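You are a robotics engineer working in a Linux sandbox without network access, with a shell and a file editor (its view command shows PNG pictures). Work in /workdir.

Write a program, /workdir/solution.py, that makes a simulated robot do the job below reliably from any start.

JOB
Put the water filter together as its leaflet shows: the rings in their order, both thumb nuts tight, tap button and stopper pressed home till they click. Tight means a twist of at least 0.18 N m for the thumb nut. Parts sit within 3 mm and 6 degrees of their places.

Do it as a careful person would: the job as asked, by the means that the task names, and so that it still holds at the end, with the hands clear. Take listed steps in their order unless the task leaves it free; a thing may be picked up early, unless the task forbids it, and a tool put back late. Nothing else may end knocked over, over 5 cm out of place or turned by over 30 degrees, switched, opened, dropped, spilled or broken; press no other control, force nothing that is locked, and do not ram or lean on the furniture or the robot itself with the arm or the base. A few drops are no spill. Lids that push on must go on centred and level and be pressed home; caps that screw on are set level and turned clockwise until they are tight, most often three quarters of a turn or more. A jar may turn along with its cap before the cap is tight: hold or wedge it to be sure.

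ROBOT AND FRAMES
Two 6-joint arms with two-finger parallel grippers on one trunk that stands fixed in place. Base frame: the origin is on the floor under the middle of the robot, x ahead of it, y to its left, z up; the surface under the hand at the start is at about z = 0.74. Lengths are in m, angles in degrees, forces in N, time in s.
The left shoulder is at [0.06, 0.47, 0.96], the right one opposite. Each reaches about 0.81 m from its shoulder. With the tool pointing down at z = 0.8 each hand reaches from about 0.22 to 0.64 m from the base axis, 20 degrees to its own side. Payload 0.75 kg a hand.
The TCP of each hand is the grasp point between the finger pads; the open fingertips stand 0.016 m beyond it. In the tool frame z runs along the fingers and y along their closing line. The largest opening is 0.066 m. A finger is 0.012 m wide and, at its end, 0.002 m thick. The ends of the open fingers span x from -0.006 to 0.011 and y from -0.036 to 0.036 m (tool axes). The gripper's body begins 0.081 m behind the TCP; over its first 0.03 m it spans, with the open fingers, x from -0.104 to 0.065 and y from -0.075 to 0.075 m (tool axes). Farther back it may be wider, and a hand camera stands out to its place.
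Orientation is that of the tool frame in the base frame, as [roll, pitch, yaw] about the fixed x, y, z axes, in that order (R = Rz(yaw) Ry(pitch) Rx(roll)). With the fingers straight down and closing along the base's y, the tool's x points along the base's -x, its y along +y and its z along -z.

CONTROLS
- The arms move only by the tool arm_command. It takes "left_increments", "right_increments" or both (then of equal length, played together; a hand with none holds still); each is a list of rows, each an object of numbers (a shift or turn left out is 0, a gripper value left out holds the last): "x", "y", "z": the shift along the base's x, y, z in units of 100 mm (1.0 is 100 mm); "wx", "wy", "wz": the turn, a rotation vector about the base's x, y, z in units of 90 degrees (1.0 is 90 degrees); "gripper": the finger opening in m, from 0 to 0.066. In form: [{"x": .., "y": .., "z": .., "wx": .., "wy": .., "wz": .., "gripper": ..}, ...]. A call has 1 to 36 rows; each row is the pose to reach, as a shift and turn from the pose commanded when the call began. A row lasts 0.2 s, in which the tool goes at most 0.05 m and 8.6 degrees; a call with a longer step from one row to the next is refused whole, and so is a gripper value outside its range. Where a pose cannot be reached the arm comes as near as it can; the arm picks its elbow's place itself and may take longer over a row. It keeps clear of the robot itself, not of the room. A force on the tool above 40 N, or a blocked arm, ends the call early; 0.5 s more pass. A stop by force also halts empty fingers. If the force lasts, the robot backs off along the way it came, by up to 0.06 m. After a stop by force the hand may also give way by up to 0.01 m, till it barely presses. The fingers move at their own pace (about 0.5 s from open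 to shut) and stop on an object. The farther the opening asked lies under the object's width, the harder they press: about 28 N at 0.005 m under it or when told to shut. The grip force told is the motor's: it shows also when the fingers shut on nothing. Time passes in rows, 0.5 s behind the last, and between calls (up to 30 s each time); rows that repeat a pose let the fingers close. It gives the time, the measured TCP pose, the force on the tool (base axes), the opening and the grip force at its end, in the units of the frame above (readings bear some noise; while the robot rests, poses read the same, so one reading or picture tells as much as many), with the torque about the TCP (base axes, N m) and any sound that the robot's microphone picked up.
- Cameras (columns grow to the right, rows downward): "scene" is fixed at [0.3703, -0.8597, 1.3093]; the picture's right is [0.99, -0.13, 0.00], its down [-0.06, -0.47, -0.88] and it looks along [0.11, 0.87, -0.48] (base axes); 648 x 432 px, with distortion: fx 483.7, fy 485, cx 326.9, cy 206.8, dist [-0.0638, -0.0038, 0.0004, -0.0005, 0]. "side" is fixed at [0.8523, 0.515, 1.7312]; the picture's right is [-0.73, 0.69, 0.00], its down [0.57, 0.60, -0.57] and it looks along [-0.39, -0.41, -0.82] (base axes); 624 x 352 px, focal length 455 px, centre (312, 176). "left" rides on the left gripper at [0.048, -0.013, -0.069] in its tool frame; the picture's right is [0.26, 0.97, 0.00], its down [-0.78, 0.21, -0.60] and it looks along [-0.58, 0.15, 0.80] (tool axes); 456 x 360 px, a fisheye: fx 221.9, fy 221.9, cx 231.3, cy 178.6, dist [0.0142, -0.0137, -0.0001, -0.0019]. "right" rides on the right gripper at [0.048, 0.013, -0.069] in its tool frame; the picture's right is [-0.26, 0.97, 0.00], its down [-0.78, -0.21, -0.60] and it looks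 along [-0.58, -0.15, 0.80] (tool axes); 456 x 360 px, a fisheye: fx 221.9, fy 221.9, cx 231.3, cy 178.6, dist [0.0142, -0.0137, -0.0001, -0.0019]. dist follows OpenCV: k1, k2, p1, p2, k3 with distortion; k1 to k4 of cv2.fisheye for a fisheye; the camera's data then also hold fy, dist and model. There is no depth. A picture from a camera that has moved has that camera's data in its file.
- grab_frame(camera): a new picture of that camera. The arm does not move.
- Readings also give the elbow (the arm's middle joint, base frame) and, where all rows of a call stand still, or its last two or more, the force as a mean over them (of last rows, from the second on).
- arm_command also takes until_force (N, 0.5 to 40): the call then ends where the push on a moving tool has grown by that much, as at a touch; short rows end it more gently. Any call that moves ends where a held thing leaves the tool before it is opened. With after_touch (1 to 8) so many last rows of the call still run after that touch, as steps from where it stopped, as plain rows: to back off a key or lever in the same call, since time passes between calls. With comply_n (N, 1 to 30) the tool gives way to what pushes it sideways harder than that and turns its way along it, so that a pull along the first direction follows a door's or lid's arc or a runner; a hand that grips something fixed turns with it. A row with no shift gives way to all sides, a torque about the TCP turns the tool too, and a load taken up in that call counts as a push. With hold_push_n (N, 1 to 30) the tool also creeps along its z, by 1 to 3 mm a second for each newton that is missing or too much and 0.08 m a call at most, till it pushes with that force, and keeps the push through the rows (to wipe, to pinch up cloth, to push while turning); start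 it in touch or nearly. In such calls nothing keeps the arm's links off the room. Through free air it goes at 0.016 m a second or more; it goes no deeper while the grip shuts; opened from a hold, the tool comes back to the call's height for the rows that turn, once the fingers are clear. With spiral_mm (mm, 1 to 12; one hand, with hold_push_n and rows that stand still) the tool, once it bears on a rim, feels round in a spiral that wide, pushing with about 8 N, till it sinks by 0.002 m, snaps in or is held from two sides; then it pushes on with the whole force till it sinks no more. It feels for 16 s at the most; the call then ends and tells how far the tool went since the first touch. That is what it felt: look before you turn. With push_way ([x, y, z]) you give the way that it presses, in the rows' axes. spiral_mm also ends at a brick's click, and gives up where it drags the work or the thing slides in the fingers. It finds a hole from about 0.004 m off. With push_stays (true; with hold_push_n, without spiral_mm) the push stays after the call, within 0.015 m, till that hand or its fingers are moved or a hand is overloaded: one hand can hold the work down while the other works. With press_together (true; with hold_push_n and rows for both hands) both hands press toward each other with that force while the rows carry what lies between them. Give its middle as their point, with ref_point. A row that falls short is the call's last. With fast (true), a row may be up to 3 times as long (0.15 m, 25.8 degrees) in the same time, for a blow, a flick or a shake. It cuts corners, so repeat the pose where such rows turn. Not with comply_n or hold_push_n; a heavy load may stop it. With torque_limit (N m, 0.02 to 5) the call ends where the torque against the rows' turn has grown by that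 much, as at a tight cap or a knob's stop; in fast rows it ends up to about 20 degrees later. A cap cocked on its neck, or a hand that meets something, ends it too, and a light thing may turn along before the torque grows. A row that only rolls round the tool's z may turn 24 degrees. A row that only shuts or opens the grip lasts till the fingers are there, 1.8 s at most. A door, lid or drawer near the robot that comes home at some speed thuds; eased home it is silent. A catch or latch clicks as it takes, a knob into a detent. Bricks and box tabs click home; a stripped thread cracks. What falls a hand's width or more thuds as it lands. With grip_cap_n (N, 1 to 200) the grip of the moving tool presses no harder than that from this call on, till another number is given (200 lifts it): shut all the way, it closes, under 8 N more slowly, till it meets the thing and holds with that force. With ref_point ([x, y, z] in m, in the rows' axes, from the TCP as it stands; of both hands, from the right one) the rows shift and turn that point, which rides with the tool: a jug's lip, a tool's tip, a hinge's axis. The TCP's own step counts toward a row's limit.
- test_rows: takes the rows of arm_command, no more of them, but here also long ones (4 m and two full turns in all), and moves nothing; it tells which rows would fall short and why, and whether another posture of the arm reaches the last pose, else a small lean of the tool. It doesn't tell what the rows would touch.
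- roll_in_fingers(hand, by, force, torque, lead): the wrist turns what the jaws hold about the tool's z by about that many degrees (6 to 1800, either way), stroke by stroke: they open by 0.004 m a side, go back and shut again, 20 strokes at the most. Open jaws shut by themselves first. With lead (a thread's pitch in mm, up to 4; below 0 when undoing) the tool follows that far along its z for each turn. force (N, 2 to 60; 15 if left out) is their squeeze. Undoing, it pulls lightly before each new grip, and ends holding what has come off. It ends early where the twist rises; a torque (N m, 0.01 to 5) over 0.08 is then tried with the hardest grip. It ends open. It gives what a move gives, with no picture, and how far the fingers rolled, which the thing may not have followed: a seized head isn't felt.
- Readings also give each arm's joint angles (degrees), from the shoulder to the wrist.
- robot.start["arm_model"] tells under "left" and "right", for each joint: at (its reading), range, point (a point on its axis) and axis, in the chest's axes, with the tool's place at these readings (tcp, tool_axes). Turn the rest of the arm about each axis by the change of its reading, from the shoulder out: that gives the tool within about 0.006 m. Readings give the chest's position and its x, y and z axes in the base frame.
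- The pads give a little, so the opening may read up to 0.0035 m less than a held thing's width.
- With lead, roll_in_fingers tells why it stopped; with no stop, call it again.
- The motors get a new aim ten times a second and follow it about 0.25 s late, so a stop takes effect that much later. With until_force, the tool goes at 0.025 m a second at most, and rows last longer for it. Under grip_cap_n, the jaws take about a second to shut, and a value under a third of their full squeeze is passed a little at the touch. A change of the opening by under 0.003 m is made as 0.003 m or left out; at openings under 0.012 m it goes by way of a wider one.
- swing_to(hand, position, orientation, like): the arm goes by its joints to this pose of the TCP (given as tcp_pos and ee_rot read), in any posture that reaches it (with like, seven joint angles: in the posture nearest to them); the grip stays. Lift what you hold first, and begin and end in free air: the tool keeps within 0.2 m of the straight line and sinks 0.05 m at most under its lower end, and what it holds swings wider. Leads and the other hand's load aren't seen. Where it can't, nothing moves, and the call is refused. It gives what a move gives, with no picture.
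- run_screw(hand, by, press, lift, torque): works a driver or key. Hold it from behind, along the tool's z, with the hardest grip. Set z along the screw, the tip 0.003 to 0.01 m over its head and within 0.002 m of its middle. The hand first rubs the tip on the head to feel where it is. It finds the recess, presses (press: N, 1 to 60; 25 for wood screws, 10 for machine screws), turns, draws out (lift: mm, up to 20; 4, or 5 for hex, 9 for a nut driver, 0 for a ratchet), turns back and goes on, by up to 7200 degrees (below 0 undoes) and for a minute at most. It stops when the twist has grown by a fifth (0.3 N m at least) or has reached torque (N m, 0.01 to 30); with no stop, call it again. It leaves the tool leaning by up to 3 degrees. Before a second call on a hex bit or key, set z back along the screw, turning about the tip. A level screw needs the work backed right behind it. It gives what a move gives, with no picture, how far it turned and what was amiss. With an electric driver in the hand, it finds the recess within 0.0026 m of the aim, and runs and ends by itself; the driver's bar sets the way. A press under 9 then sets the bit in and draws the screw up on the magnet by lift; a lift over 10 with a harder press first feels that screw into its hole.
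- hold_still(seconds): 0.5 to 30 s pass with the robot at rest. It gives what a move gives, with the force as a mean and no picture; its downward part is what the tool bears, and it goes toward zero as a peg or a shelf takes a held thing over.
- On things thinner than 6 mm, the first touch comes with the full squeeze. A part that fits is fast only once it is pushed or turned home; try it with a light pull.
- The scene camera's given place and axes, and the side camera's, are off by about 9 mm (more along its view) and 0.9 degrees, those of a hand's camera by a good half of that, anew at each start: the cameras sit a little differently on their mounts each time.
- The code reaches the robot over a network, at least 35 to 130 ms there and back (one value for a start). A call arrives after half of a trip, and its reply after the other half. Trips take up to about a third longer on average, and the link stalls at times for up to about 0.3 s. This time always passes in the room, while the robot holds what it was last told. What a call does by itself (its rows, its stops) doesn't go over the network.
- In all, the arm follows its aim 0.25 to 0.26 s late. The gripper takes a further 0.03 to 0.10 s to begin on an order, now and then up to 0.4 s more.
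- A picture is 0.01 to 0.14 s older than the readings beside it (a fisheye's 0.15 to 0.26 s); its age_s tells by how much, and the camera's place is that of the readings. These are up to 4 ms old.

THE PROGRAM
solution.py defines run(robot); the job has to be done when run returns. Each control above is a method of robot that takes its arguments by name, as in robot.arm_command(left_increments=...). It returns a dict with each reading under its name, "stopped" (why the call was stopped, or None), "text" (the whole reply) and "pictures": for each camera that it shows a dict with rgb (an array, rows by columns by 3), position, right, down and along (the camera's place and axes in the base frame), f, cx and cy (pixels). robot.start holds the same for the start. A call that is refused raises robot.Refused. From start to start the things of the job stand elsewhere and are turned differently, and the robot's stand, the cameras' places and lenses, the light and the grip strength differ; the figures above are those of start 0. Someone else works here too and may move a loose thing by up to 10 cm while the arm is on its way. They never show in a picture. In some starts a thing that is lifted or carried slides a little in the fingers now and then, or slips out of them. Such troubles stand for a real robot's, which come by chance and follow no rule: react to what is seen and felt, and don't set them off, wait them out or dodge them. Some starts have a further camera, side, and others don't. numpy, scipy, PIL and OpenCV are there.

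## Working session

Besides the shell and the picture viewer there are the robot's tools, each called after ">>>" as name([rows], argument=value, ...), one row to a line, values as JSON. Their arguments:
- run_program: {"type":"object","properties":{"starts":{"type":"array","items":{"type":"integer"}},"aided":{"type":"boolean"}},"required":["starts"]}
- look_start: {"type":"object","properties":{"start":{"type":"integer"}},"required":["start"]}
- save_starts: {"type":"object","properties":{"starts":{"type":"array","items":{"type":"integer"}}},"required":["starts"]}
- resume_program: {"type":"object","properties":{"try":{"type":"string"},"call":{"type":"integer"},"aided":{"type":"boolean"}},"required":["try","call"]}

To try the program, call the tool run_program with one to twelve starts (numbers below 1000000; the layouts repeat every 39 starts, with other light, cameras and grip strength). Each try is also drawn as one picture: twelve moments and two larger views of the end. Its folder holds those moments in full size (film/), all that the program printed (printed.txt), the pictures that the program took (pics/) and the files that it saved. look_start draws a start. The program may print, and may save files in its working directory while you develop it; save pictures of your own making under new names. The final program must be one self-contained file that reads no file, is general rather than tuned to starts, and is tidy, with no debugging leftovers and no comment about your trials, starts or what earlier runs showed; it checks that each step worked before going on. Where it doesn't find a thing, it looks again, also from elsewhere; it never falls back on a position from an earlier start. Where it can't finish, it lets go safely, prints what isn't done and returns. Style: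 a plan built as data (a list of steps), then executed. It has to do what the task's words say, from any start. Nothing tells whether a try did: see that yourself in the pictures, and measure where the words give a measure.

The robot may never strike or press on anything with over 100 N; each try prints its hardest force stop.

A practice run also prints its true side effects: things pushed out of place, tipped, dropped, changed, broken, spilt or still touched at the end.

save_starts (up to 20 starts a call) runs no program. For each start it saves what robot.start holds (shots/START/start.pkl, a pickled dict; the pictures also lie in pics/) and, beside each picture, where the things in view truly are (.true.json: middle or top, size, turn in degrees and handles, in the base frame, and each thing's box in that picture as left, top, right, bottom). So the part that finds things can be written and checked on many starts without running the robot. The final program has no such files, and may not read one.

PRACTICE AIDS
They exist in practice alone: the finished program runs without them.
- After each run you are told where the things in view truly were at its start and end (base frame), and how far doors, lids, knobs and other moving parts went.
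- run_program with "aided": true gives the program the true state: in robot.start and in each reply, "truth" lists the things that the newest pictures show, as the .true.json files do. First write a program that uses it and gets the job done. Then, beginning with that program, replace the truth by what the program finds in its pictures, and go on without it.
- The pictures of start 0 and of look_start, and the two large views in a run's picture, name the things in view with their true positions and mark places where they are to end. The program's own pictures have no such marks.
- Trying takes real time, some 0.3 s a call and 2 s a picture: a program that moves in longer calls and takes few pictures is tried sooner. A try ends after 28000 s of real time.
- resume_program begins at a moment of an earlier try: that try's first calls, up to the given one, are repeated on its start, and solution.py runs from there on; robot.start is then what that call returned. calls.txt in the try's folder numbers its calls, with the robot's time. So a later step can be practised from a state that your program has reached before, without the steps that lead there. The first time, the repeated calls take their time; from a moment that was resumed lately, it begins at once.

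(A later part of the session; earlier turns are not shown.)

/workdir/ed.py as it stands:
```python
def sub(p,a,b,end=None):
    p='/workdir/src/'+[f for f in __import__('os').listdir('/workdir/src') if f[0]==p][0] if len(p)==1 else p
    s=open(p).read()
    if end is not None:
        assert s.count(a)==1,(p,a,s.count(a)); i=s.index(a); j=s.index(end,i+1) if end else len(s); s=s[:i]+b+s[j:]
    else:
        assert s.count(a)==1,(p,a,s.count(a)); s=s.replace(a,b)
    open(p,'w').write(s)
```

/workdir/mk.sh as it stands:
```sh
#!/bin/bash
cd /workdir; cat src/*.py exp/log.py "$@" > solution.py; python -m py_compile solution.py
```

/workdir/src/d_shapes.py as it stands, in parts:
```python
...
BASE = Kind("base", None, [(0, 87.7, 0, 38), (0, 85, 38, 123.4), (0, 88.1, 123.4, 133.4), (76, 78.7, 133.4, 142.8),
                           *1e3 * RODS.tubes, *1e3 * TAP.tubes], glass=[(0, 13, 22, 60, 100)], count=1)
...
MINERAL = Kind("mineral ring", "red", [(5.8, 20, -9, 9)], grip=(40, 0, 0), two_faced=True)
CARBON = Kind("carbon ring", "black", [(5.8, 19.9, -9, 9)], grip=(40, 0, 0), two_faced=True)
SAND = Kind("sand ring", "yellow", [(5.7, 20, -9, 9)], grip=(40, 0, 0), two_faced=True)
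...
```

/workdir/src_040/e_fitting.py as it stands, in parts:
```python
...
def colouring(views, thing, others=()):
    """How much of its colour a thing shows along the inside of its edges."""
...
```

```bash
cd /workdir; cat src/e_fitting.py src/d_shapes.py; cat y8.py
```

```text
# ---------------------------------------------------------------- fitting shapes to pictures

FLAT = np.array([0.02, 0.02, 1e-4, 2e-4, 2e-4, 1e-4])
STANDING = np.array([0.02, 0.02, 1e-4, 1e-4, 1e-4, 0.1])
LOOSE = np.array([0.02, 0.02, 0.02, 0.3, 0.3, 1e-4])
NEARLY = np.array([0.003, 0.003, 0.0015, 0.03, 0.03, 1e-4])
UPRIGHT = np.array([0.003, 0.003, 0.003, 0.01, 0.01, 1e-4])
GRIPPED = np.array([0.004, 1e-4, 0.004, 1e-4, 1e-4, 1e-4])
PIVOTED = np.array([0.004, 1e-4, 0.004, 1e-4, 0.15, 1e-4])
TWISTED = np.array([0.004, 2e-4, 0.004, 0.06, 0.15, 1e-4])


@dataclass(eq=False)
class Thing:
    """A part, with its pose in the room (in the tool frame while held) and how sure that is, in its own axes."""
    kind: Kind
    pose: np.ndarray
    spread: np.ndarray = field(default_factory=FLAT.copy)
    holder: Calibration = None
    stretch: tuple = (1.0, 1.0, 1.0)
    doubted: bool = False

    @property
    def place(self):
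        return self.pose[:3, 3]

    @property
    def axis(self):
        return self.pose[:3, 2]

    def stiffness(self):
        """Inverse covariance of the pose's error. The spread of a held thing is that at the pinch."""
        at = adjoint(pose(-carry(inverse(self.pose), PINCH))) if self.holder else np.eye(6)
        return at.T @ np.diag(self.spread ** -2.0) @ at


@dataclass(eq=False)
class View:
    """A picture, where it was taken from, and the error found in that."""
    picture: Picture
    calibration: Calibration
    angles: np.ndarray
    opening: float
    error: np.ndarray = field(default_factory=lambda: np.zeros(6))
    known: tuple = (None, None)

    def camera(self):
        state = self.error.tobytes() + self.calibration.errors.tobytes()
        if self.known[0] != state:
            self.known = state, nudged(self.calibration.tool(self.angles) @ self.calibration.mount(), self.error)
        return self.known[1]

    def stiffness(self):
        """Inverse covariance of the camera's error: mostly play in the arm's joints."""
        play = self.calibration.camera_slopes(self.angles)[:, :6] * np.repeat([6e-4, 0.0012], 3)
        return np.linalg.inv(np.diag(np.repeat([2e-4, 5e-4], 3) ** 2) + play @ play.T)

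    def locate(self, thing, camera):
        """The thing's pose in the camera's frame."""
        return inverse(thing.holder.mount() if thing.holder else camera) @ thing.pose

    def sees(self, points, others, camera):
        """Which points (camera frame) lie in the picture, clear of the fingers and of other things."""
        seen = self.picture.contains(self.picture.project(points))
        if seen.any():
            mount = self.calibration.mount()
            seen &= ~behind_fingers(mount[:3, 3], carry(mount, points), self.opening)
        ways = points / norm(points, axis=1, keepdims=True)
        for other in others if seen.any() else ():
            if other.holder in (None, self.calibration):
                T = self.locate(other, camera)
                if (norm(T[:3, 3]) ** 2 - (ways @ T[:3, 3]) ** 2).min() < other.kind.extent ** 2:
                    seen &= other.kind.depth(inverse(T)[:3, 3], carry(inverse(T), points)) < 5e-4
        return seen


@dataclass
class Edges:
    """Points on a thing's edges as one view should show them."""
    pixels: np.ndarray
    normals: np.ndarray
    slopes: np.ndarray
    share: np.ndarray
    outline: np.ndarray
    points: np.ndarray


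def expected_edges(view, thing, others=()):
    camera, picture = view.camera(), view.picture
    T = view.locate(thing, camera)
    if thing.holder not in (None, view.calibration) or angle_between(T[:3, 3], UP) > 1.1 + thing.kind.extent / norm(T[:3, 3]):
        return None
    eye = inverse(T)[:3, 3] / thing.stretch
    T[:3, :3] *= thing.stretch
    rows = thing.kind.edges(eye)
    if len(rows):
        rows = rows[view.sees(carry(T, rows[:, :3]), [other for other in others if other is not thing], camera)]
    if len(rows) < 6:
        return None
    points, outward = rows[:, :3], rows[:, 6:9]
    seen = carry(T, points)
    slopes = picture.slopes(seen) @ T[:3, :3]
    tangents = np.einsum("nij,nj->ni", slopes, rows[:, 3:6])
    stretch = norm(tangents, axis=1) + 1e-9
    normals = tangents[:, ::-1] * [1, -1] / stretch[:, None]
    normals *= np.where(np.einsum("ni,nij,nj->n", normals, slopes, outward) < 0, -1, 1)[:, None]
    push = np.einsum("ni,nij->nj", normals, slopes)
    return Edges(picture.project(seen), normals, np.hstack([push, np.cross(points, push)]),
                 (stretch * rows[:, 9] / 4).clip(max=1), thing.kind.depth(eye, points + 3e-4 * outward, 1.0) < 1e-5, points)


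def contrast(change):
    """Strength of a change in colour; hue counts for more than brightness."""
    grey = change.mean(-1)
    return np.sqrt(0.5 * grey ** 2 + 1.5 * ((change - grey[..., None]) ** 2).sum(-1))


def nearest_edges(picture, edges, reach, colour=None):
    """Offset to the likeliest edge across each expected point, and how much it counts."""
    along = np.arange(-reach - 1, reach + 1.01, 0.5)
    line = edges.pixels[:, None] + edges.normals[:, None] * along[:, None]
    sideways = (edges.normals[:, ::-1] * [1, -1])[:, None]
    profile = sum(picture.sample(line + step * sideways) for step in (-1, 0, 1)) / 3
    strength, along = contrast(profile[:, 2:] - profile[:, :-2]), along[1:-1]
    before, peak, after = strength[:, :-2], strength[:, 1:-1], strength[:, 2:]
    merit = np.sqrt(peak) * np.exp(-0.5 * (along[1:-1] / reach) ** 2) * ((peak >= before) & (peak > after))
    if colour not in (None, "white"):
        inside, outside = (picture.sample(line[:, 2:-2] + step * edges.normals[:, None], picture.likeness(colour))
                           for step in (-2, 2))
        merit *= np.where(edges.outline[:, None], 0.3 + (inside - outside).clip(0), 0.3 + inside)
    best = np.arange(len(merit)), merit.argmax(1)
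    before, peak, after = before[best], peak[best], after[best]
    offset = along[1:-1][best[1]] + 0.25 * ((before - after) / (before - 2 * peak + after - 1e-9)).clip(-2, 2)
    return offset, ((peak - 2.5) / 8).clip(0, 1) * (merit[best] > 0) * edges.share


def adjust(views, things, reaches=(5, 3, 2, 2), others=(), cameras=False, calibrations=()):
    """Moves things, and if asked the cameras and calibrations, till the things' edges lie on those in the pictures."""
    free_views = list(views) if cameras else []
    blocks = [*things, *free_views, *calibrations]
    ends = np.cumsum([18 if isinstance(block, Calibration) else 6 for block in blocks])
    slots = {id(block): np.arange(start, end) for block, start, end in zip(blocks, np.r_[0, ends], ends)}
    expected = [thing.pose for thing in things]
    prior = block_diag(*[block.stiffness() for block in [*things, *free_views]], *[np.diag(arm.spread ** -2.0) for arm in calibrations])
    for reach in reaches:
        pull = prior @ np.concatenate([difference(thing.pose, start) for thing, start in zip(things, expected)]
                                      + [-view.error for view in free_views]
                                      + [arm.expected - arm.errors for arm in calibrations])
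        terms = []
        for view in views:
            camera = view.camera()
            moves, index = (np.eye(6), slots[id(view)]) if cameras else (np.zeros((6, 0)), np.arange(0))
            if view.calibration in calibrations:
                moves = np.hstack([moves, view.calibration.camera_slopes(view.angles)])
                index = np.r_[index, slots[id(view.calibration)]]
            for thing in things:
                edges = expected_edges(view, thing, dict.fromkeys([*things, *others]))
                if edges:
                    seen_from = 0 * moves if thing.holder else -adjoint(inverse(view.locate(thing, camera))) @ moves
                    terms.append((np.r_[slots[id(thing)], index], edges.slopes @ np.hstack([np.eye(6), seen_from]),
                                  edges.outline, *nearest_edges(view.picture, edges, reach, thing.kind.colour)))
        step = np.zeros(ends[-1])
        for scale in (reach, reach / 2, max(reach / 4, 0.6)):
            H, b = prior.copy(), pull.copy()
            for index, J, outline, offset, weight in terms:
                weight = weight / (1 + ((offset - J @ step[index]) / scale) ** 2)
                # An outline may look a little too wide or narrow all round, through blur and glare.
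                widen = weight * outline
                weighted = J.T * weight - np.outer(J.T @ widen, widen) / (widen.sum() + 0.25 ** -2)
                H[np.ix_(index, index)] += weighted @ J
                b[index] += weighted @ offset
            step = np.linalg.solve(H, b)
        for thing in things:
            thing.pose = nudged(thing.pose, step[slots[id(thing)]])
        for view in free_views:
            view.error = view.error + step[slots[id(view)]]
        for arm in calibrations:
            arm.errors = arm.errors + step[slots[id(arm)]]


def agreement(views, thing, others=()):
    """The share of a thing's expected edges that the views show."""
    found, total = 0.0, 4.0
    for view in views:
        edges = expected_edges(view, thing, others)
        if edges:
            tolerance = max(1.0, 7e-4 * np.median(norm(edges.slopes[:, :3], axis=1)))
            offset, weight = nearest_edges(view.picture, edges, round(2 * tolerance), thing.kind.colour)
            found, total = found + weight @ np.exp(-(offset / tolerance) ** 2), total + edges.share.sum()
    return found / total / thing.kind.clearness


def refit(views, thing, others=(), reaches=(8, 5, 3, 2, 2)):
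    """Fits a thing from where it is thought to be. Tells how well it then agrees with the views."""
    adjust(views, [thing], reaches, others)
    return agreement(views, thing, others)


def colouring(views, thing, others=()):
    """How much of its colour a thing shows along the inside of its edges."""
    found, total = 0.0, 4.0
    for view in views:
        edges = expected_edges(view, thing, others)
        if edges:
            inside = view.picture.sample((edges.pixels - 1.5 * edges.normals)[None], view.picture.likeness(thing.kind.colour))
            found, total = found + inside[0] @ edges.share, total + edges.share.sum()
    return found / total
# ---------------------------------------------------------------- shapes

TABLE, BOARD = 0.740, 0.752


class Kind:
    """A sort of part, made of upright tubes: inner and outer radius, bottom, top, x, y (mm).

    The grip is given by its width, its height and its distance from the axis. Clearness is how well its edges show."""

    def __init__(self, name, colour, tubes, grip=(0, 0, 0), glass=(), count=2, two_faced=False, clearness=1.0):
        self.name, self.colour, self.count, self.two_faced, self.clearness = name, colour, count, two_faced, clearness
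        self.solids = 1e-3 * np.array([list(tube) + [0] * (6 - len(tube)) for tube in [*tubes, *glass]], float)
        self.tubes = self.solids[:len(tubes)]
        self.width, self.grip_height, self.grip_radius = 1e-3 * np.array(grip)
        self.radius = self.tubes[:, 1].max()
        self.bottom, self.top = self.tubes[:, 2].min(), self.tubes[:, 3].max()
        self.extent = math.hypot(self.radius, max(self.top, -self.bottom))
        self.rims = self._rims()

    def _rims(self):
        """Points along all circular edges: place, tangent, outward direction, spacing."""
        rows = []
        for inner, outer, low, high, x, y in self.tubes:
            for radius, outward in ((outer, 1), (inner, -1)) if inner else ((outer, 1),):
                count = int(np.clip(radius / 0.0005, 12, 96))
                angle = (np.arange(count) + 0.5) * 2 * math.pi / count
                spoke = np.column_stack([np.cos(angle), np.sin(angle), np.zeros(count)])
                for z, upward in ((low, -1), (high, 1)):
                    rows.append(np.column_stack([radius * spoke + [x, y, z], np.cross(UP, spoke),
                                                 outward * spoke + upward * UP,
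                                                 np.full(count, radius * 2 * math.pi / count)]))
        rows = np.vstack(rows)
        beside = 2e-4 * rows[:, 6:9] * [1, 1, -1]
        return rows[np.minimum(self.distance(rows[:, :3] + beside, self.tubes), self.distance(rows[:, :3] - beside, self.tubes)) > 0]

    def edges(self, eye):
        """The rims and the side outlines that can be seen from the eye, in the same form."""
        rows = [self.rims]
        for _, outer, low, high, x, y in self.tubes:
            distance, count = math.hypot(eye[0] - x, eye[1] - y), min(int((high - low) / 0.003), 24)
            for side in (-1, 1) if distance > outer and count else ():
                angle = math.atan2(eye[1] - y, eye[0] - x) + side * math.acos(outer / distance)
                c, s, step = math.cos(angle), math.sin(angle), (high - low) / count
                rows.append(np.array([[x + outer * c, y + outer * s, low + (i + 0.5) * step, 0, 0, 1, c, s, 0, step]
                                      for i in range(count)]))
        rows = np.vstack(rows)
        return rows[self.depth(eye, rows[:, :3] + 3e-4 * rows[:, 6:9]) < 1e-5]

    def depth(self, eye, points, beyond=0.0):
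        """How far the lines from the eye to the points, and so much beyond, run inside the body."""
        inner, outer, low, high = self.tubes.T[:4]
        way = points - eye
        length = norm(way, axis=1, keepdims=True)
        way = way / length + 1e-12
        first, second = (low - eye[2]) / way[:, 2:], (high - eye[2]) / way[:, 2:]
        enter, leave = np.minimum(first, second).clip(0), np.minimum(np.maximum(first, second), length + beyond)
        offset = eye[:2] - self.tubes[:, 4:]
        flat = (way[:, :2] ** 2).sum(1, keepdims=True)
        nearest = -(way[:, :2] @ offset.T) / flat
        total = 0.0
        for radius, sign in ((outer, 1), (inner, -1)):
            half = np.sqrt((nearest ** 2 - ((offset ** 2).sum(1) - radius ** 2) / flat).clip(0))
            total = total + sign * (np.minimum(leave, nearest + half) - np.maximum(enter, nearest - half)).clip(0)
        return total.sum(1)

    def distance(self, points, tubes=None):
        """Distance of points from the body; negative inside."""
        inner, outer, low, high, x, y = (self.solids if tubes is None else tubes).T
        radius, z = np.hypot(points[..., :1] - x, points[..., 1:2] - y), points[..., 2:]
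        across, along = np.maximum(radius - outer, np.where(inner > 0, inner - radius, -1)), np.maximum(low - z, z - high)
        return (np.hypot(across.clip(0), along.clip(0)) + np.maximum(across, along).clip(max=0)).min(-1)


RODS = Kind("rods", None, [(0, 3.8, 133.4, 219.2, 0, 39), (0, 3.8, 133.4, 219.2, 0, -39)])
TAP = Kind("tap", None, [(0, 11, 39, 62.4, 116.1), (0, 3.3, 62.4, 75, 116.1)])
BASE = Kind("base", None, [(0, 87.7, 0, 38), (0, 85, 38, 123.4), (0, 88.1, 123.4, 133.4), (76, 78.7, 133.4, 142.8),
                           *1e3 * RODS.tubes, *1e3 * TAP.tubes], glass=[(0, 13, 22, 60, 100)], count=1)
BUTTON = Kind("tap button", "red", [(3.8, 13.4, -8.5, 3), (0, 13.4, 3, 7), (0, 12.2, 7, 9)], grip=(26, 0, 0), count=1)
SEAT = Kind("rubber seat", "blue", [(5.9, 28, -4.5, 4.5)], grip=(56, 2, 0), two_faced=True)
MINERAL = Kind("mineral ring", "red", [(5.8, 20, -9, 9)], grip=(40, 0, 0), two_faced=True)
CARBON = Kind("carbon ring", "black", [(5.8, 19.9, -9, 9)], grip=(40, 0, 0), two_faced=True)
SAND = Kind("sand ring", "yellow", [(5.7, 20, -9, 9)], grip=(40, 0, 0), two_faced=True)
CANDLE = Kind("ceramic candle", "white", [(22, 26.7, -31.3, 29.1), (4.1, 23.6, 25, 31)], grip=(54, 14, 0), clearness=0.65)
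NUT = Kind("thumb nut", "blue", [(3.9, 9, -8, -4), (3.9, 14.3, -4, 8)], grip=(29, 1, 0))
TANK = Kind("upper tank", None, [(81.7, 86.4, -52.5, -42), (82, 86.4, 40, 52)], grip=(5, 36, 84),
            glass=[(82, 86, -42, 40)], count=1, two_faced=True)
LID = Kind("tank lid", None, [(0, 79, -17, -8), (0, 88.2, -8, -5), (14.5, 18.5, -5, 17)], grip=(37, 6, 0), count=1)
STOPPER = Kind("filler stopper", "blue", [(0, 12.4, -12.5, -2.6), (0, 19, -2.6, 11), (0, 17.6, 11, 12.5)], grip=(38, 6, 0), count=1, clearness=0.9)
KINDS = (BASE, BUTTON, SEAT, MINERAL, CARBON, SAND, CANDLE, NUT, TANK, LID, STOPPER)
# The large things, each with the height at which a small part that falls on it comes to lie.
DECKS = {BASE: 0.1334, TANK: TANK.bottom, LID: -0.005}


def lying(kind, place, axis, ground):
    """The pose of a part at a place, with its axis along a direction and its lowest point on the ground."""
    rotation = turn_onto(UP, axis)
    return pose([*place[:2], ground - (kind.rims[:, :3] @ rotation[2]).min()], rotation)


from dev import *
import collections
for d in sys.argv[1:]:
    R=Run('runs/'+d); out=collections.defaultdict(list)
    for n,x in enumerate(R.snaps):
        if x['name']!='pick': continue
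        T=R.set(x['call']); V=[R.view(i) for i in R.grabs(0,x['call'])[-2:]]; k,P=x['thing'][0]; t=Thing(KIND[k],P); others=[o for o in T if norm(o.place-t.place)>1e-6]
        if not t.kind.colour: continue
        own=colouring(V,t,others); rest=0
        if t.kind in (MINERAL,CARBON,SAND): rest=max(colouring(V,replace(t,kind=o),others) for o in (MINERAL,CARBON,SAND) if o is not t.kind)
        out[k[:4]].append((own,rest))
    print(d,' '.join(f'{k} {min(a for a,b in v):.2f}'+(f'/{max(b for a,b in v):.2f}' if k in ('mine','carb','sand') else '') for k,v in out.items()),flush=True)
```

```bash
cd /workdir; python - <<'E'
from ed import sub
sub('d', "KINDS = (BASE,", "RINGS = (MINERAL, CARBON, SAND)\nKINDS = (BASE,")
sub('k', "        found.doubted = False\n", """        if found.kind in RINGS:
            found.kind = max(RINGS, key=lambda kind: colouring(views, replace(found, kind=kind), self.room.things) + 0.15 * (kind is found.kind))
        found.doubted = False
""")
E
cat src/f_arm.py src/g_room.py; ./mk.sh
```

```text
# ---------------------------------------------------------------- moving an arm

WIDE_OPEN, LIGHT_PUSH = 0.066, 3.0
# The joints are springs with dry friction that grows with their load.
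LINK_WEIGHTS = (16.0, 10.0, 4.0)
SAG = np.radians([0.0, 0.205, 0.18, 0.55, 0.45, 0.0])
GIVE = np.radians([0.44, 0.205, 0.18, 0.9, 0.8, 2.8])
STICTION = np.radians([0.26, 0.11, 0.11, 0.1, 0.08, 0.27])
DRAG = np.radians([0.0, 0.1, 0.1, 0.0, 0.0, 0.0])


class Trouble(Exception):
    """A step did not work out."""


class Stopped(Trouble):
    """A move ended early."""


def sag_and_friction(angles, push=(0.0, 0.0, 0.0)):
    """How far a command has to lead each joint to bear the arm and a push at the tool, and how much more to move it."""
    *frames, tool = joint_frames(angles)
    ends = [T[:3, 3] for T in (frames[1], frames[2], frames[4], tool)]
    levers = [weight * (end - start) for weight, start, end in zip(LINK_WEIGHTS, ends, ends[1:])]
    weight = np.array([T[:3, axis] @ np.cross(sum(levers[first:], np.zeros(3)), UP)
                       for T, axis, first in zip(frames, JOINT_AXES, (0, 0, 1, 2, 2, 3))])
    load = np.dot(push, jacobian(angles)[:3])
    return SAG * weight + GIVE * load, STICTION + DRAG * abs(weight + load)


def straight_path(start, goal, step, turn_step=5.0):
    """Evenly spaced poses on the line from start (left out) to goal."""
    shift, vector = goal[:3, 3] - start[:3, 3], turn_vector(goal[:3, :3] @ start[:3, :3].T)
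    count = max(1, math.ceil(norm(shift) / step), math.ceil(deg(norm(vector)) / turn_step))
    return np.array([pose(start[:3, 3] + part * shift, turn(part * vector) @ start[:3, :3])
                     for part in np.arange(1, count + 1) / count])


def joint_path(postures, step=0.03, turn_step=6.5):
    """Postures along the joints' straight way through the given ones (the first left out), a row apart."""
    path = []
    for start, end in zip(postures, postures[1:]):
        tools = joint_frames(np.linspace(start, end, 9))[-1]
        shift = norm(np.diff(tools[:, :3, 3], axis=0), axis=1).max()
        swing = Rotation.from_matrix(tools[1:, :3, :3] @ np.swapaxes(tools[:-1, :3, :3], 1, 2)).magnitude().max()
        count = math.ceil(max(8 * shift / step, deg(8 * swing) / turn_step, deg(abs(end - start).max()) / 10, 1e-3))
        path.extend(np.linspace(start, end, count + 1)[1:])


class Arm:
    """One arm, moved in true poses. It keeps track of its command (the aim) and of how far that leads each joint."""

    def __init__(self, robot, name):
        self.robot, self.name = robot, name
        start = robot.start
        shoulder = np.add(start["chest position"], start["arm_model"][name]["point"][1])
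        mount = inverse(self.read_pose(start)) @ Picture(start["pictures"][name]).read_pose
        self.calibration = Calibration(shoulder, mount)
        self.held, self.snaps = None, 0
        self.note(start)
        self.take_aim_at_rest()

    def take_aim_at_rest(self):
        """Takes the aim to be the one that holds the arm where it is."""
        self.lead = sag_and_friction(self.angles)[0]
        self.aim, self.aim_checks = self.calibration.read_tool(self.angles + self.lead), 0

    def read_pose(self, reply):
        rotation = Rotation.from_euler("xyz", reply[self.name + "_ee_rot"], degrees=True)
        return pose(reply[self.name + "_tcp_pos"], rotation.as_matrix())

    def note(self, reply):
        self.reply = reply
        self.angles = self.calibration.read_angles(self.read_pose(reply))
        self.opening = reply[self.name + "_opening"]
        self.snaps += "snap" in str(reply.get("heard"))

    @property
    def tool(self):
        return self.calibration.tool(self.angles)

    @property
    def leeway(self):
        """How far a move may go into barred postures: at least as far as the arm is in them now."""
        return max(LEEWAY, rad(1) - comfort(self.angles))

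    def send(self, aims, grip=None, **options):
        """Plays aims as rows."""
        rows = []
        for T in np.vstack([straight_path(start, end, 0.045, 8.5) for start, end in zip([self.aim, *aims], aims)]):
            shift, vector = T[:3, 3] - self.aim[:3, 3], turn_vector(T[:3, :3] @ self.aim[:3, :3].T)
            rows.append(dict(zip(("x", "y", "z", "wx", "wy", "wz"), np.r_[shift / 0.1, vector / rad(90)].round(6).tolist())))
            if grip is not None:
                rows[-1]["gripper"] = float(np.clip(grip, 0, WIDE_OPEN))
        self.note(self.robot.arm_command(**{self.name + "_increments": rows}, **options))
        self.aim = aims[-1]
        if self.reply["stopped"]:
            self.take_aim_at_rest()
            raise Stopped(f"the {self.name} arm was stopped: {self.reply['stopped']}")

    def follow(self, postures, grip=None, push=(0.0, 0.0, 0.0), checks=2, **options):
        """Goes through the postures, leading each joint by its sag and friction.

        In free air the aim is checked at the end, and a miss is made up for."""
        if comfort(postures).min() < -self.leeway:
            raise Trouble(f"the {self.name} arm cannot go that way")
        last, run = self.angles, np.zeros(6)
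        for batch in np.array_split(postures, math.ceil(len(postures) / 28)):
            aims = []
            for posture in batch:
                sag, friction = sag_and_friction(posture, push)
                self.lead = (self.lead + 12 * (posture - last)).clip(sag - friction, sag + friction)
                run = np.where(run * (posture - last) < 0, 0, run) + posture - last
                aims.append(self.calibration.read_tool(posture + self.lead))
                last = posture
            self.send(aims + aims[-1:] * 2, grip, **options)
        if checks and self.check_aim(last + self.lead, abs(run) > rad(1.5)) > 0.003:
            self.follow(postures[-1:], checks=checks - 1)

    def check_aim(self, aimed, sliding):
        """Corrects the aim as it is believed to stand, by where the joints have come to rest. Tells by how much."""
        sag, friction = sag_and_friction(self.angles)
        lead = np.where(sliding, self.lead, (aimed - self.angles).clip(sag - friction, sag + friction))
        step = difference(self.aim, self.calibration.read_tool(self.angles + lead))
        self.aim_checks = 1 if norm(step[:3]) > 0.006 else min(self.aim_checks + 1, 4)
        self.aim = nudged(self.aim, step / self.aim_checks)
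        return norm(step[:3]) / self.aim_checks

    def go_straight(self, goal, step=0.015, **options):
        self.follow(self.calibration.angles(straight_path(self.tool, goal, step)), **options)

    def creep(self, aim, rows, way=-UP):
        """Creeps along a way for so many rows, pushing lightly. Tells how far it went."""
        before, start = self.angles, self.tool
        self.send([aim] * rows, hold_push_n=LIGHT_PUSH, push_way=way.tolist())
        went = (self.tool - start)[:3, 3] @ way
        sag, friction = sag_and_friction(self.angles, LIGHT_PUSH * way * (rows > 2 and went < 0.008))
        self.lead = (self.lead + 12 * (self.angles - before)).clip(sag - friction, sag + friction)
        crept = (self.calibration.read_tool(self.angles + self.lead) - self.aim)[:3, 3] @ way
        self.aim, self.aim_checks = shifted(self.aim, crept * way), 1
        return went

    def close_in(self, goal, point, way=-UP):
        """Creeps the last stretch to a goal while the wrist, which sticks least, steers a point of the tool.

        Tells how far short of the goal it has been held up."""
        high, low = shifted(goal, -0.03 * way), shifted(goal, -0.02 * way)
        self.follow(self.calibration.angles(np.vstack([straight_path(self.tool, high, 0.01), straight_path(high, low, 0.004)])))
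        self.send([turned_about(self.aim, self.calibration.shoulder[:3, 3], -self.lead[0] * UP)])
        self.lead[0], progress, across = 0.0, [1.0], np.eye(3) - np.outer(way, way)
        while True:
            miss = carry(goal, point) - carry(self.tool, point)
            if miss @ way < 0.001 or sum(progress[-4:]) < 0.001 or len(progress) > 40:
                return miss @ way
            steering = np.linalg.pinv(-across @ skew(self.tool[:3, :3] @ (point + WRIST_TO_TCP * UP)), 0.4)
            vector = 0.8 * steering @ miss * (norm(across @ miss) > 4e-4)
            aim = turned_about(self.aim, carry(self.aim, -WRIST_TO_TCP * UP), vector)
            progress.append(self.creep(aim, 1 if miss @ way < 0.007 else 2, way))

    def lower(self, height):
        """Creeps down till the tool is at a height or comes to rest on something. Tells how far above that height it is."""
        for _ in range(12):
            left = self.tool[2, 3] - height
            if left < 0.001 or self.creep(self.aim, 8 if left > 0.012 else 5) < 0.0012:
                break
        return self.tool[2, 3] - height

    def relax(self):
        """Takes back any push, so that the tool stays where it is when the fingers open."""
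        self.lead = sag_and_friction(self.angles)[0]
        self.send([self.calibration.read_tool(self.angles + self.lead)] * 2)

        self.send([self.aim] * 3, opening)

    def look(self):
        picture = Picture(self.robot.grab_frame(camera=self.name)["pictures"][self.name])
        return View(picture, self.calibration, self.angles, self.opening)


# ---------------------------------------------------------------- keeping clear

BOARD_SIZE = np.array([0.165, 0.44])
PLATFORM_FRONT, PLATFORM_TOP = 0.17, 0.833
BACK_OF_TABLE, LEAFLET_TOP = 0.58, 0.98


def finger_balls():
    """Points on one finger (y outward from its pad), each with the room it should keep."""
    balls = []
    for z in (16, 9, 1, -8, -18, -30, -42, -56, -70, -84):
        back = 16 - z
        xs = np.linspace(-1.9 - 0.36 * min(back, 73), 29 if z < -45 else 7.8 + 0.205 * back, 2 + (back > 10) + (back > 40))
        balls += [(x, y, z, 0.05 * back) for x in xs for y in (0.1 * back, min(1.9 + 0.43 * back, 27))]
    return 1e-3 * np.array(balls)


FINGER_BALLS = finger_balls()
HAND_BALLS = 1e-3 * np.array(
    [(x, y, z, 4) for x in (-20, 20) for y in (-73, -45, 45, 73) for z in (-80, -98)]
    + [(0, y, -92, 16) for y in (-58, -30, 0, 30, 58)]
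    + [(x, y, z, size) for y in (-9, 9) for x, z, size in ((51, -79, 14), (32, -92, 13), (-92, -119, 24))]
    + [(-55, 0, -122, 18), (0, 0, -120, 31), (0, 0, -160, 37), (0, 0, -200, 40)])


def gripper_balls(opening):
    finger = FINGER_BALLS + [0, opening / 2, 0, 0]
    return np.vstack([finger, finger * [1, -1, 1, 1], HAND_BALLS])


def arm_balls(calibration, postures, opening, load=None):
    """Centres [posture, ball, axis] and radii of balls that cover the forearm, the gripper and what it holds."""
    frames = calibration.frames(postures)
    balls = gripper_balls(opening)
    if load is not None:
        rim = carry(load.pose, load.kind.rims[::6, :3])
        balls = np.vstack([balls, np.column_stack([rim, np.full(len(rim), 0.002)])])
    forearm = np.outer([0, 0.06, 0.12, 0.18, 0.24], UP)
    return (np.concatenate([carry(frames[-1], balls[:, :3]), carry(frames[2], forearm)], axis=1),
            np.r_[balls[:, 3], 0.05, 0.04, 0.035, 0.035, 0.04])


def box_distance(excess):
    """Distance from a box, given how far points lie beyond it along each axis."""
    return norm(excess.clip(0), axis=-1) + excess.max(-1).clip(max=0)


def detours(start, goal):
    """Ways for the joints from start to goal, by their corners: straight, raised from the shoulder, then at random."""
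    lifts, dice = np.outer([0, 5, 10, 16, 24, 34], [0, -rad(1), 0, 0, 0, 0]), np.random.default_rng(0)
    for up, down in sorted(np.ndindex(6, 6), key=sum):
        yield [start] + [start + lifts[up]] * bool(up) + [goal + lifts[down]] * bool(down) + [goal]
    for scatter in np.radians(np.linspace(3, 25, 400)):
        corners = dice.normal([start, (start + goal) / 2, goal] + dice.choice(lifts, 3), scatter)
        if comfort(corners).min() > 0:
            yield [start, *corners, goal]


class Room:
    """What stands around: the table, the board, the parts and the robot."""

    def __init__(self, arms):
        self.arms, self.things = arms, []
        self.board = self.backdrop = None
        self.whim, self.balked = np.zeros(6), []

    def beyond_board(self, points):
        """How far points lie outside the board, along each of its axes."""
        return abs(carry(inverse(self.board), points)) - np.r_[BOARD_SIZE, (BOARD - TABLE) / 2]

    def ground_distance(self, points):
        if self.board is None:
            return points[..., 2] - BOARD - BASE.top
        return np.minimum(points[..., 2] - TABLE, box_distance(self.beyond_board(points)))

    def level_at(self, place, inset=0.0):
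        """The height of what bears a small part at a place: the base's plate, the lid, the board (so far in) or the table."""
        decks = [thing.place[2] + DECKS[thing.kind] for thing in self.around()
                 if thing.kind in DECKS and norm(thing.place[:2] - place[:2]) < thing.kind.radius]
        return max(decks, default=BOARD if self.beyond_board(np.r_[place[:2], BOARD])[:2].max() < -inset else TABLE)

    def lacks(self, kind):
        return sum(thing.kind is kind and not thing.doubted for thing in self.things) < kind.count

    def around(self, thing=None):
        """The other things that stand in the room."""
        return [other for other in self.things if other is not thing and not other.holder]

    def gap_at(self, place):
        """How far a place on the table lies outside the nearest thing's circle."""
        return min([norm(thing.place[:2] - place[:2]) - thing.kind.radius for thing in self.around()], default=1.0)

    def misfit(self, thing):
        """From 0 up, how unlikely a thing's pose is: floating over what bears it, sunk in that, toppling, or another's own."""
        points, tilt = carry(thing.pose, thing.kind.rims[:, :3]), tilt_of(thing.pose)
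        gap = min([other.kind.distance(carry(inverse(other.pose), points)).min() for other in self.around(thing)], default=1.0)
        propped = gap < 0.005 or abs(self.beyond_board(thing.place)[:2].max()) < thing.kind.extent
        toppling = not propped and (3 < tilt < 50 or 128 < tilt < 177)
        taken = any(norm(other.place - thing.place) < 0.008 and abs(other.kind.radius - thing.kind.radius) < 0.004
                    for other in self.around(thing))
        return 15 * max(abs(min(gap, self.ground_distance(points).min())) - 0.002, 0.0) + 0.25 * toppling + taken

    def strain(self, postures):
        """A cost for postures near the joints' ends, with the wrist far turned, or like one in which an attempt went wrong.

        The whim lets a new attempt differ from the last."""
        shunned = sum(3 * np.exp(-(norm(postures - posture, axis=1) / rad(25)) ** 2) for posture in self.balked)
        return 3 * np.exp(-comfort(postures).clip(0) / rad(8)) + np.nan_to_num(
            0.15 * (postures[:, 3] ** 2 + postures[:, 5] ** 2) + 1.5 * np.sin(postures @ self.whim) ** 2 + shunned)

    def clearance(self, arm, postures, opening, load=None, things=None, leeway=0.0):
        """For each posture the least room that the arm and its load keep, at most 0.03."""
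        room = np.full(len(postures), -1.0)
        allowed = np.flatnonzero(comfort(postures) > -leeway)
        for first in range(0, len(allowed), 500):
            index = allowed[first:first + 500]
            points, radii = arm_balls(arm.calibration, postures[index], opening, load)
            gaps = np.minimum(self.ground_distance(points), self.fixture_distance(arm, points)) - radii
            for thing in self.around() if things is None else things:
                near = norm(points - thing.place, axis=-1) < thing.kind.extent + radii + 0.03
                distance = thing.kind.distance(carry(inverse(thing.pose), points[near]))
                gaps[near] = np.minimum(gaps[near], distance - np.broadcast_to(radii, near.shape)[near])
            room[index] = gaps.min(1).clip(max=0.03)
        return room

    def fixture_distance(self, arm, points):
        """Distance from the robot's platform, the arm's own foot and whatever stands behind the board."""
        shoulder = arm.calibration.shoulder[:3, 3]
        distance = np.minimum(box_distance(points[..., ::2] - [PLATFORM_FRONT, PLATFORM_TOP]), box_distance(np.stack(
            [norm(points[..., :2] - shoulder[:2], axis=-1) - 0.103, points[..., 2] - shoulder[2] - 0.04], -1))) - 0.01
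        far = points[..., 0] > BACK_OF_TABLE - 0.06
        if self.backdrop is not None and far.any():
            sideways = self.backdrop.query(points[far][:, :2], distance_upper_bound=0.08)[0].clip(max=1)
            distance[far] = np.minimum(distance[far], np.hypot(sideways, (points[far][:, 2] - LEAFLET_TOP).clip(0)))
        return distance

    def route(self, arm, goal, opening):
        """Postures on a clear way to the goal."""
        first, last = self.clearance(arm, np.array([arm.angles, goal]), opening, arm.held, leeway=np.inf)
        best, most = None, -np.inf
        for count, corners in enumerate(detours(arm.angles, goal)):
            path = joint_path(corners, 0.012, 4)
            room = self.clearance(arm, path, opening, arm.held, leeway=arm.leeway)
            gain = 0.002 * np.arange(len(path)) - 0.001
            wanted = np.minimum(first + gain, last + gain[::-1]).clip(max=0.02)
            if np.all(room > wanted.clip(max=0.004) - 0.001) and (room - wanted).min() > most:
                best, most = corners, (room - wanted).min()
            if most >= (0 if count < 36 else -0.008):
                break
        if best is None:
            raise Trouble(f"there is no clear way for the {arm.name} arm")
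        return joint_path(best)
```

```bash
cd /workdir; cat src/h_grasps.py exp/log.py
```

```text
# ---------------------------------------------------------------- choosing grasps

FINGERS_DOWN = np.diag([-1.0, 1.0, -1.0])
SPINS = np.array([spun(angle) for angle in np.radians(np.arange(0, 360, 12))])
HEADINGS = np.radians(np.arange(0, 360, 45))
HEADROOM, NUT_HEADROOM = 0.045, 0.035
STROKE_STEP = 4


def grasp_pose(kind, lean, rise=0.0, side=0, askew=0.0, spin=0.0):
    """The tool in a part's frame, leaning from its axis by so many degrees and closing across it, squarely or askew."""
    R = turn(rad(spin) * UP) @ turn([rad(askew), 0, 0]) @ turn([0, -rad(lean), 0]) @ FINGERS_DOWN
    height = kind.grip_height + rise * min(max(2 * math.cos(rad(lean)), -1), 1)
    return pose([0, side * kind.grip_radius, height] - R @ PINCH, R)


def square_grasps(kind):
    """The proper ways to hold a kind of part, and what each costs."""
    choices = [(lean, rise, side) for lean in range(-174, 180, 6) for rise in (0, 0.002, 0.004)
               for side in ((-1, 1) if kind.grip_radius else (0,))]
    lean, rise, _ = np.array(choices).T
    return np.array([grasp_pose(kind, *choice) for choice in choices]), np.sin(np.radians(lean)) ** 2 + 3 * (rise / kind.top) ** 2 + 60 * rise + 0.7 * (lean < 0)


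def gap_for(kind, narrow=False):
    return min(kind.width + (0.009 if narrow else 0.016), WIDE_OPEN)


def way_back(tools):
    """The steepest way out from between open fingers."""
    across = tools[..., :3, 1]
    way = UP - across * across[..., 2:]
    return way / norm(way, axis=-1, keepdims=True)


@dataclass
class Stop:
    """A pose where a part lies or is to go, what stands around, and how far above it the way has to be clear."""
    pose: np.ndarray
    things: list
    headroom: float = HEADROOM
    final: bool = False


@dataclass
class Move:
    """Which arm picks a part up, with which pose of the tool, how awkward that is, and where it takes the part."""
    arm: Arm
    tool: np.ndarray
    cost: float
    stop: Stop


def rate_tools(room, arm, tools, kind, stop, spare=0.0005):
    """A cost for each pose of the tool at a stop, infinite if it or the way up from it is out of reach or blocked."""
    cost = np.where(tools[:, 2, 2] < -0.3, 0.0, np.inf)
    least = np.full(len(tools), 0.01)
    things = [*stop.things, Thing(kind, stop.pose)]
    ways = np.tile(UP, (len(tools), 1)) if stop.final else way_back(tools)
    for height in (0, stop.headroom, 0.4 * stop.headroom):
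        index = np.flatnonzero(np.isfinite(cost))
        postures = arm.calibration.angles(shifted(tools[index], height * ways[index]))
        least[index] = np.minimum(least[index], room.clearance(arm, postures, gap_for(kind, stop.final), things=things))
        cost[index] = np.where(least[index] > spare, np.maximum(cost[index], room.strain(postures)), np.inf)
    return cost + 3 * np.exp(-least.clip(spare) / 0.002)


def rate_grasps(room, grasps, kind, stop):
    """For each arm and grasp, the best pose of the tool round the part's axis at a stop, and its cost."""
    tools = (stop.pose @ SPINS)[None] @ grasps[:, None]
    costs = np.array([rate_tools(room, arm, tools.reshape(-1, 4, 4), kind, stop).reshape(tools.shape[:2]) for arm in room.arms])
    return tools[np.arange(len(grasps)), costs.argmin(2)], costs.min(2)


def awkward_grasps(room, kind, stop):
    """Grasps for a part in a tight spot, found by trying many and varying the best, and what each costs."""
    dice = np.random.default_rng(0)
    low, high = np.array([[-200, 0, 0, -90, -20], [200, 0.007, 0, 90, 380]])
    choices = dice.uniform(low, high, (12000, 5))
    for scatter in ([6, 0.002, 0, 10, 10], [3, 0.001, 0, 5, 5], [2, 0.0005, 0, 3, 3], [0] * 5):
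        grasps = np.array([grasp_pose(kind, *choice) for choice in choices])
        costs = 1 + 200 * choices[:, 1] + 3 * np.sin(np.radians(2 * choices[:, 3])) ** 2
        best = np.argsort(costs + np.min([rate_tools(room, arm, stop.pose @ grasps, kind, stop, -0.05) for arm in room.arms], axis=0))[:20]
        choices = np.vstack([choices[best], dice.normal(np.repeat(choices[best], 40, axis=0), scatter).clip(low, high)])
    return grasps[best], costs[best]


def ways_to_grip(room, kind, stop):
    """The grasps that take a part at a stop, square ones if there are good ones, with the tool's poses and the costs."""
    grasps, grasp_costs = square_grasps(kind)
    tools, costs = rate_grasps(room, grasps, kind, stop)
    if costs.min() > 3 and kind.radius < 0.03:
        grasps, grasp_costs = map(np.concatenate, zip((grasps, grasp_costs), awkward_grasps(room, kind, stop)))
        tools, costs = rate_grasps(room, grasps, kind, stop)
    return grasps, tools, costs + grasp_costs


def within_reach(room, kind, stop):
    return np.isfinite(rate_grasps(room, square_grasps(kind)[0], kind, stop)[1]).sum() > 3


def free_places(room, kind, things, count=5):
    """Places on the board, far apart, with room for a part and for the fingers round it."""
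    places = carry(room.board, [[x, y, 0] for x in np.linspace(-0.125, 0.125, 11) for y in np.linspace(-0.4, 0.4, 33)])
    gaps = np.min([norm(other.place[:2] - places[:, :2], axis=1) - other.kind.radius - 0.04 * (other.kind is BASE)
                   for other in things], axis=0) - kind.radius
    merit = np.where(gaps > 0.008, gaps.clip(max=0.045) - 0.1 * abs(places[:, 0] - 0.39) - 0.04 * abs(abs(places[:, 1]) - 0.18), -1)
    chosen = []
    while len(chosen) < count and merit.max() > -1:
        chosen.append(places[merit.argmax()])
        merit[norm(places - chosen[-1], axis=1) < 0.11] = -1
    return chosen


def plan_move(room, thing, goal):
    """The first move that takes a part towards its goal: right there, or to a place to regrasp it. None if there is none."""
    kind, others = thing.kind, room.around(thing)
    grasps, grasp_costs = square_grasps(kind)
    stops = [Stop(thing.pose, others), goal]
    tools, costs = zip(*(rate_grasps(room, grasps, kind, stop) for stop in stops))
    sideways = [slanted(90, heading) for heading in HEADINGS if kind.radius < 0.03]
    for axes, enough in (([], 10), ([UP], 19), (sideways, np.inf)) if np.isfinite(costs[0]).any() else ():
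        stops += [Stop(lying(kind, place, axis, BOARD), others) for axis in axes for place in free_places(room, kind, others)]
        costs = [*costs, *(rate_grasps(room, grasps, kind, stop)[1] for stop in stops[len(costs):])]
        moves = np.array(costs)[:, None] + np.array(costs) + grasp_costs
        to_go, towards = dijkstra(np.nan_to_num(moves.min((2, 3)) + 3, posinf=0), indices=1, return_predecessors=True)
        if to_go[0] < enough:
            arm, grasp = divmod(moves[0, towards[0]].argmin(), len(grasps))
            return Move(room.arms[arm], tools[0][arm, grasp], costs[0][arm, grasp], stops[towards[0]])
    return None


def plan_fetch(room, thing, places, others):
    """A move that takes a part to one of the places, gripped askew if need be. None if there is none."""
    kind, tilt = thing.kind, tilt_of(thing.pose)
    axes = [UP] if tilt < 60 else [-UP] if tilt > 150 else [slanted(90, heading) for heading in HEADINGS]
    grasps, tools, costs = ways_to_grip(room, kind, Stop(thing.pose, room.around(thing)))
    few = np.argsort(costs.min(0))[:20]
    best, least = None, np.inf
    for rank, place in enumerate(places):
        for stop in (Stop(lying(kind, place, axis, BOARD), others) for axis in axes):
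            totals = costs[:, few] + rate_grasps(room, grasps[few], kind, stop)[1] + 0.5 * rank
            if totals.min() < least:
                arm, grasp = divmod(totals.argmin(), len(few))
                best, least = Move(room.arms[arm], tools[arm, few[grasp]], costs[arm, few[grasp]], stop), totals.min()
    return best


def find_blocker(room, thing):
    """The thing that keeps the hand from a part most; of equal ones the smallest."""
    others = room.around(thing)
    near = sorted(others, key=lambda other: other.kind.distance(carry(inverse(other.pose), thing.place)))[:3]
    costs = [ways_to_grip(room, thing.kind, Stop(thing.pose, [other for other in others if other is not blocker]))[2].min()
             + 5 * blocker.kind.extent for blocker in near]
    return near[np.argmin(costs)]


def plan_stroke(room, nut):
    """The arm and the tool's poses for the longest clockwise turn that can be given to a nut, leaning little if it can be."""
    best, most = None, 0.0
    upright = nut.pose @ np.array([spun(-angle) for angle in np.radians(np.arange(0, 720, STROKE_STEP))])
    for arm in room.arms:
        for lean in range(-60, 66, 6):
            tools = upright @ grasp_pose(NUT, lean, 0.001)
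            postures = arm.calibration.angles(tools)
            clear = room.clearance(arm, postures[:len(tools) // 2], gap_for(NUT, True), things=room.around(nut)) > 0.002
            smooth = np.r_[True, np.nan_to_num(abs(np.diff(postures, axis=0)).max(1), nan=9) < rad(12)]
            for margin, worth in ((rad(9), 1.0), (rad(3), 0.6)):
                fine = np.tile(clear, 2) & smooth & (comfort(postures) > margin)
                first, end = max(np.flatnonzero(np.diff(np.r_[0, fine, 0])).reshape(-1, 2), key=np.ptp, default=(0, 0))
                middle = (first + end) // 2
                merit = worth * min(end - first, 60) / (1 + abs(lean) / 60 + 0.1 * (lean < 0) + 0.1 * room.strain(postures[[middle]])[0])
                if (end - first >= 10 and merit > most
                        and comfort(arm.calibration.angles(shifted(tools[middle], NUT_HEADROOM * UP))) > 0):
                    best, most = (arm, tools[max(first, middle - 30):min(end, middle + 30)]), merit
    if best is None:
        raise Trouble("there is no room to turn the thumb nut")
    return best


# ---------------------------------------------------------------- choosing viewpoints

VIEW_POSES = np.array([pose(rotation=turn_onto(UP, slanted(lean, heading)) @ FINGERS_DOWN) @ spin for spin in SPINS[::3]
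                       for lean in (0, 18, 36, 52) for heading in np.radians(np.arange(0, 360, 30 if lean else 360))])


def viewpoint(room, arm, point, distance, views=()):
    """The cost and the posture of the best look at a point, from about so far before the fingers and from a new side."""
    farther = np.repeat([1.0, 1.6, 2.6], len(VIEW_POSES))
    tools = np.tile(VIEW_POSES, (3, 1, 1))
    tools[:, :3, 3] = point - 0.012 * tools[:, :3, 0] - distance * farther[:, None] * tools[:, :3, 2]
    postures = arm.calibration.angles(tools)
    clear = room.clearance(arm, postures, WIDE_OPEN) > 0.014
    if not clear.any():
        return np.inf, None
    postures, eyes = postures[clear], (tools[clear] @ arm.calibration.mount())[:, :3, 3]
    ways = (eyes - point) / norm(eyes - point, axis=1, keepdims=True)
    cost = (room.strain(postures) + 0.2 * abs(postures - arm.angles).max(1) + 3 * np.log(farther[clear])
            + ((np.arccos(ways[:, 2]) - rad(35)) / rad(25)) ** 2)
    for thing in room.around():
        for corner in carry(inverse(thing.pose), point + CORNERS):
            if 0.003 < thing.kind.distance(corner) < 0.25 and norm(thing.place - point) > 0.01:
                cost += 2 * (thing.kind.depth(corner, carry(inverse(thing.pose), eyes)) > 0)
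    for view in views:
        cost += 5 * np.exp(-(np.arccos((ways @ unit(view.camera()[:3, 3] - point)).clip(-1, 1)) / rad(40)) ** 2)
    return cost.min(), postures[cost.argmin()]




# ======== development trace
import pickle, time, functools, traceback, sys
np.set_printoptions(suppress=True,linewidth=200)
def say(*a): open('out.txt','a').write('  '*DEPTH[0]+' '.join(str(np.round(x,2)) if isinstance(x,(np.ndarray,float)) else str(x) for x in a)+'\n')
DEPTH=[0]; SNAPS=[]; G={}
class Logged:
    def __init__(s,r): s.r=r; s.start=r.start; s.Refused=r.Refused; s.log=[('start',{},dict(r.start))]; s.time=0; s.truth=[]; G['robot']=s
    def __getattr__(s,n):
        def f(**k):
            r=getattr(s.r,n)(**k); d=dict(r); d.pop('text',None)
            if d.get('pictures'): d['pictures']={c:{**p,'rgb':cv2.imencode('.png',np.asarray(p['rgb'],np.uint8))[1]} for c,p in d['pictures'].items()}
            s.log.append((n,k,d)); s.time=r.get('time',s.time)
            if n=='grab_frame': s.truth=r.get('truth') or []
            if r.get('heard') or r.get('stopped'): say('!!',len(s.log)-1,r.get('heard'),r.get('stopped'))
            return r
        return f
    def done(s): pickle.dump(s.log,open('log.pkl','wb')); pickle.dump(SNAPS,open('snaps.pkl','wb'))
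def brief(x):
    if isinstance(x,Thing): return f"{x.kind.name}{(x.place*1e3).round(1).tolist()}t{tilt_of(x.pose):.0f}"
    if isinstance(x,Arm): return x.name
    if isinstance(x,Move): return f"{x.arm.name} lean{180-tilt_of(x.tool):.0f} c{x.cost:.1f} ->{'FINAL' if x.stop.final else (x.stop.pose[:3,3].round(2).tolist(),round(tilt_of(x.stop.pose)))}"
    if isinstance(x,Step): return f"{x} {x.place[1]}"
    if isinstance(x,(float,np.floating)): return f"{x:.4g}"
    if isinstance(x,tuple): return ' '.join(map(brief,x))
    if isinstance(x,Kind): return x.name
    return ''
def snap(name,args):
    w=G.get('w')
    if w: SNAPS.append(dict(name=name,call=len(G['robot'].log),args=[brief(a) for a in args],errors=[a.calibration.errors.copy() for a in w.arms],board=w.room.board,backdrop=None,
        things=[(t.kind.name,t.pose.copy(),[a.calibration for a in w.arms].index(t.holder) if t.holder else None,t in w.built.values()) for t in w.room.things],
        thing=[(a.kind.name,a.pose.copy()) for a in args if isinstance(a,Thing)]))
def traced(f,name,head=True,after=None):
    @functools.wraps(f)
    def g(*a,**k):
        snap(name,a); t=time.process_time()
        if head: say(f"{name} [{len(G['robot'].log)} {G['robot'].time:.0f}s]",' '.join(filter(None,map(brief,a))))
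        DEPTH[0]+=head
        try: r=f(*a,**k)
        except Exception as e:
            if not getattr(e,'told',0): say('XX',name,type(e).__name__,e); e.told=1
            raise
        finally: DEPTH[0]-=head
        if not head or after: say(f"={name}",brief(r),after(r,*a) if after else '',f'cpu{time.process_time()-t:.0f}' if time.process_time()-t>3 else '')
        return r
    return g
def true_near(name,p):
    c=[o for o in G['robot'].truth if o['name']==name and 'centre' in o]
    o=min(c,key=lambda o:norm(np.array(o['centre'])-p),default=None)
    return f"true{((np.array(o['centre'])-p)*1e3).round(1).tolist()}t{o['tilt']}" if o else ''
for n in ('survey','search','draw_base','fetch','prepare','fit','press','tighten','recover','pick','set_down','find_base_again','line_up'): setattr(Assembler,n,traced(getattr(Assembler,n),n))
Assembler.inspect=traced(Assembler.inspect,'inspect',False,lambda r,w,t:('from '+brief(t)+' '+true_near(t.kind.name,(r or t).place)))
Assembler.check=traced(Assembler.check,'check',False,lambda r,w,s,p,v:f"{len(v)} miss{((p.place-w.goal(s,[]).pose[:3,3])*1e3).round(1)} a{G['a']:.2f} "+true_near(p.kind.name,p.place))
Assembler.see_in_hand=traced(Assembler.see_in_hand,'see_in_hand',False,lambda r,w,a,v:f"{(a.held.place*1e3).round(1)} ax{np.degrees(np.arcsin(a.held.axis[:2])).round(1)} a{agreement([v],a.held):.2f} op{a.opening*1e3:.1f}")
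Assembler.base_stands=traced(Assembler.base_stands,'base_stands',False,lambda r,w,v:f"{r} a{G['a']:.2f}")
Assembler.measure_base=traced(Assembler.measure_base,'measure_base',False,lambda r,w,v,g:f"{r} {(w.base.place[:2]*1e3).round(1)} {deg(math.atan2(w.base.pose[1,0],w.base.pose[0,0])):.1f} a{G['a']:.2f}")
Arm.close_in=traced(Arm.close_in,'close_in',False,lambda r,a,g,p,*w:f"aside{((carry(a.tool,p)-carry(g,p))[:2]*1e3).round(1)}")
Arm.lower=traced(Arm.lower,'lower',False)
plan_move=traced(plan_move,'plan_move',False); plan_fetch=traced(plan_fetch,'plan_fetch',False); find_blocker=traced(find_blocker,'find_blocker',False)
plan_stroke=traced(plan_stroke,'plan_stroke',False,lambda r,*a:f"{len(r[1])*4}deg lean{180-tilt_of(r[1][0]):.0f}")
_rec=recognise
def recognise(*a,**k):
    r=_rec(*a,**k)
    if k.get('guess'): say('rec',brief(r))
    return r
_agr=agreement
def agreement(*a,**k): G['a']=_agr(*a,**k); return G['a']
_run=run; _init=Assembler.__init__
def _i(s,r): _init(s,r); G['w']=s
Assembler.__init__=_i
def run(robot):
    robot=Logged(robot)
    try: _run(robot)
    except Exception: say(traceback.format_exc()); print('CRASH')
    finally: say('cpu',time.process_time()); robot.done()
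def true_of(name,p):
    c=[o for o in G['robot'].truth if o['name']==name and 'centre' in o]
    o=min(c,key=lambda o:norm(np.array(o['centre'])-p),default=None)
    return f"true{o['centre']} yaw{o['yaw']}" if o else ''
def _st(r,w,a,n,c):
    m=[x[2] for x in G['robot'].log[-4:] if x[0]=='arm_command' and 'torque_limit' in x[1]][-1]
    return f"{r[0]}/{c} {(n.place*1e3).round(1)} a{G['a']:.2f} off{((carry(a.tool,PINCH)-n.place)*1e3).round(1)} M{m[a.name+'_moment'][2]} "+true_of('thumb nut',n.place)
Assembler.stroke=traced(Assembler.stroke,'stroke',False,_st)
```

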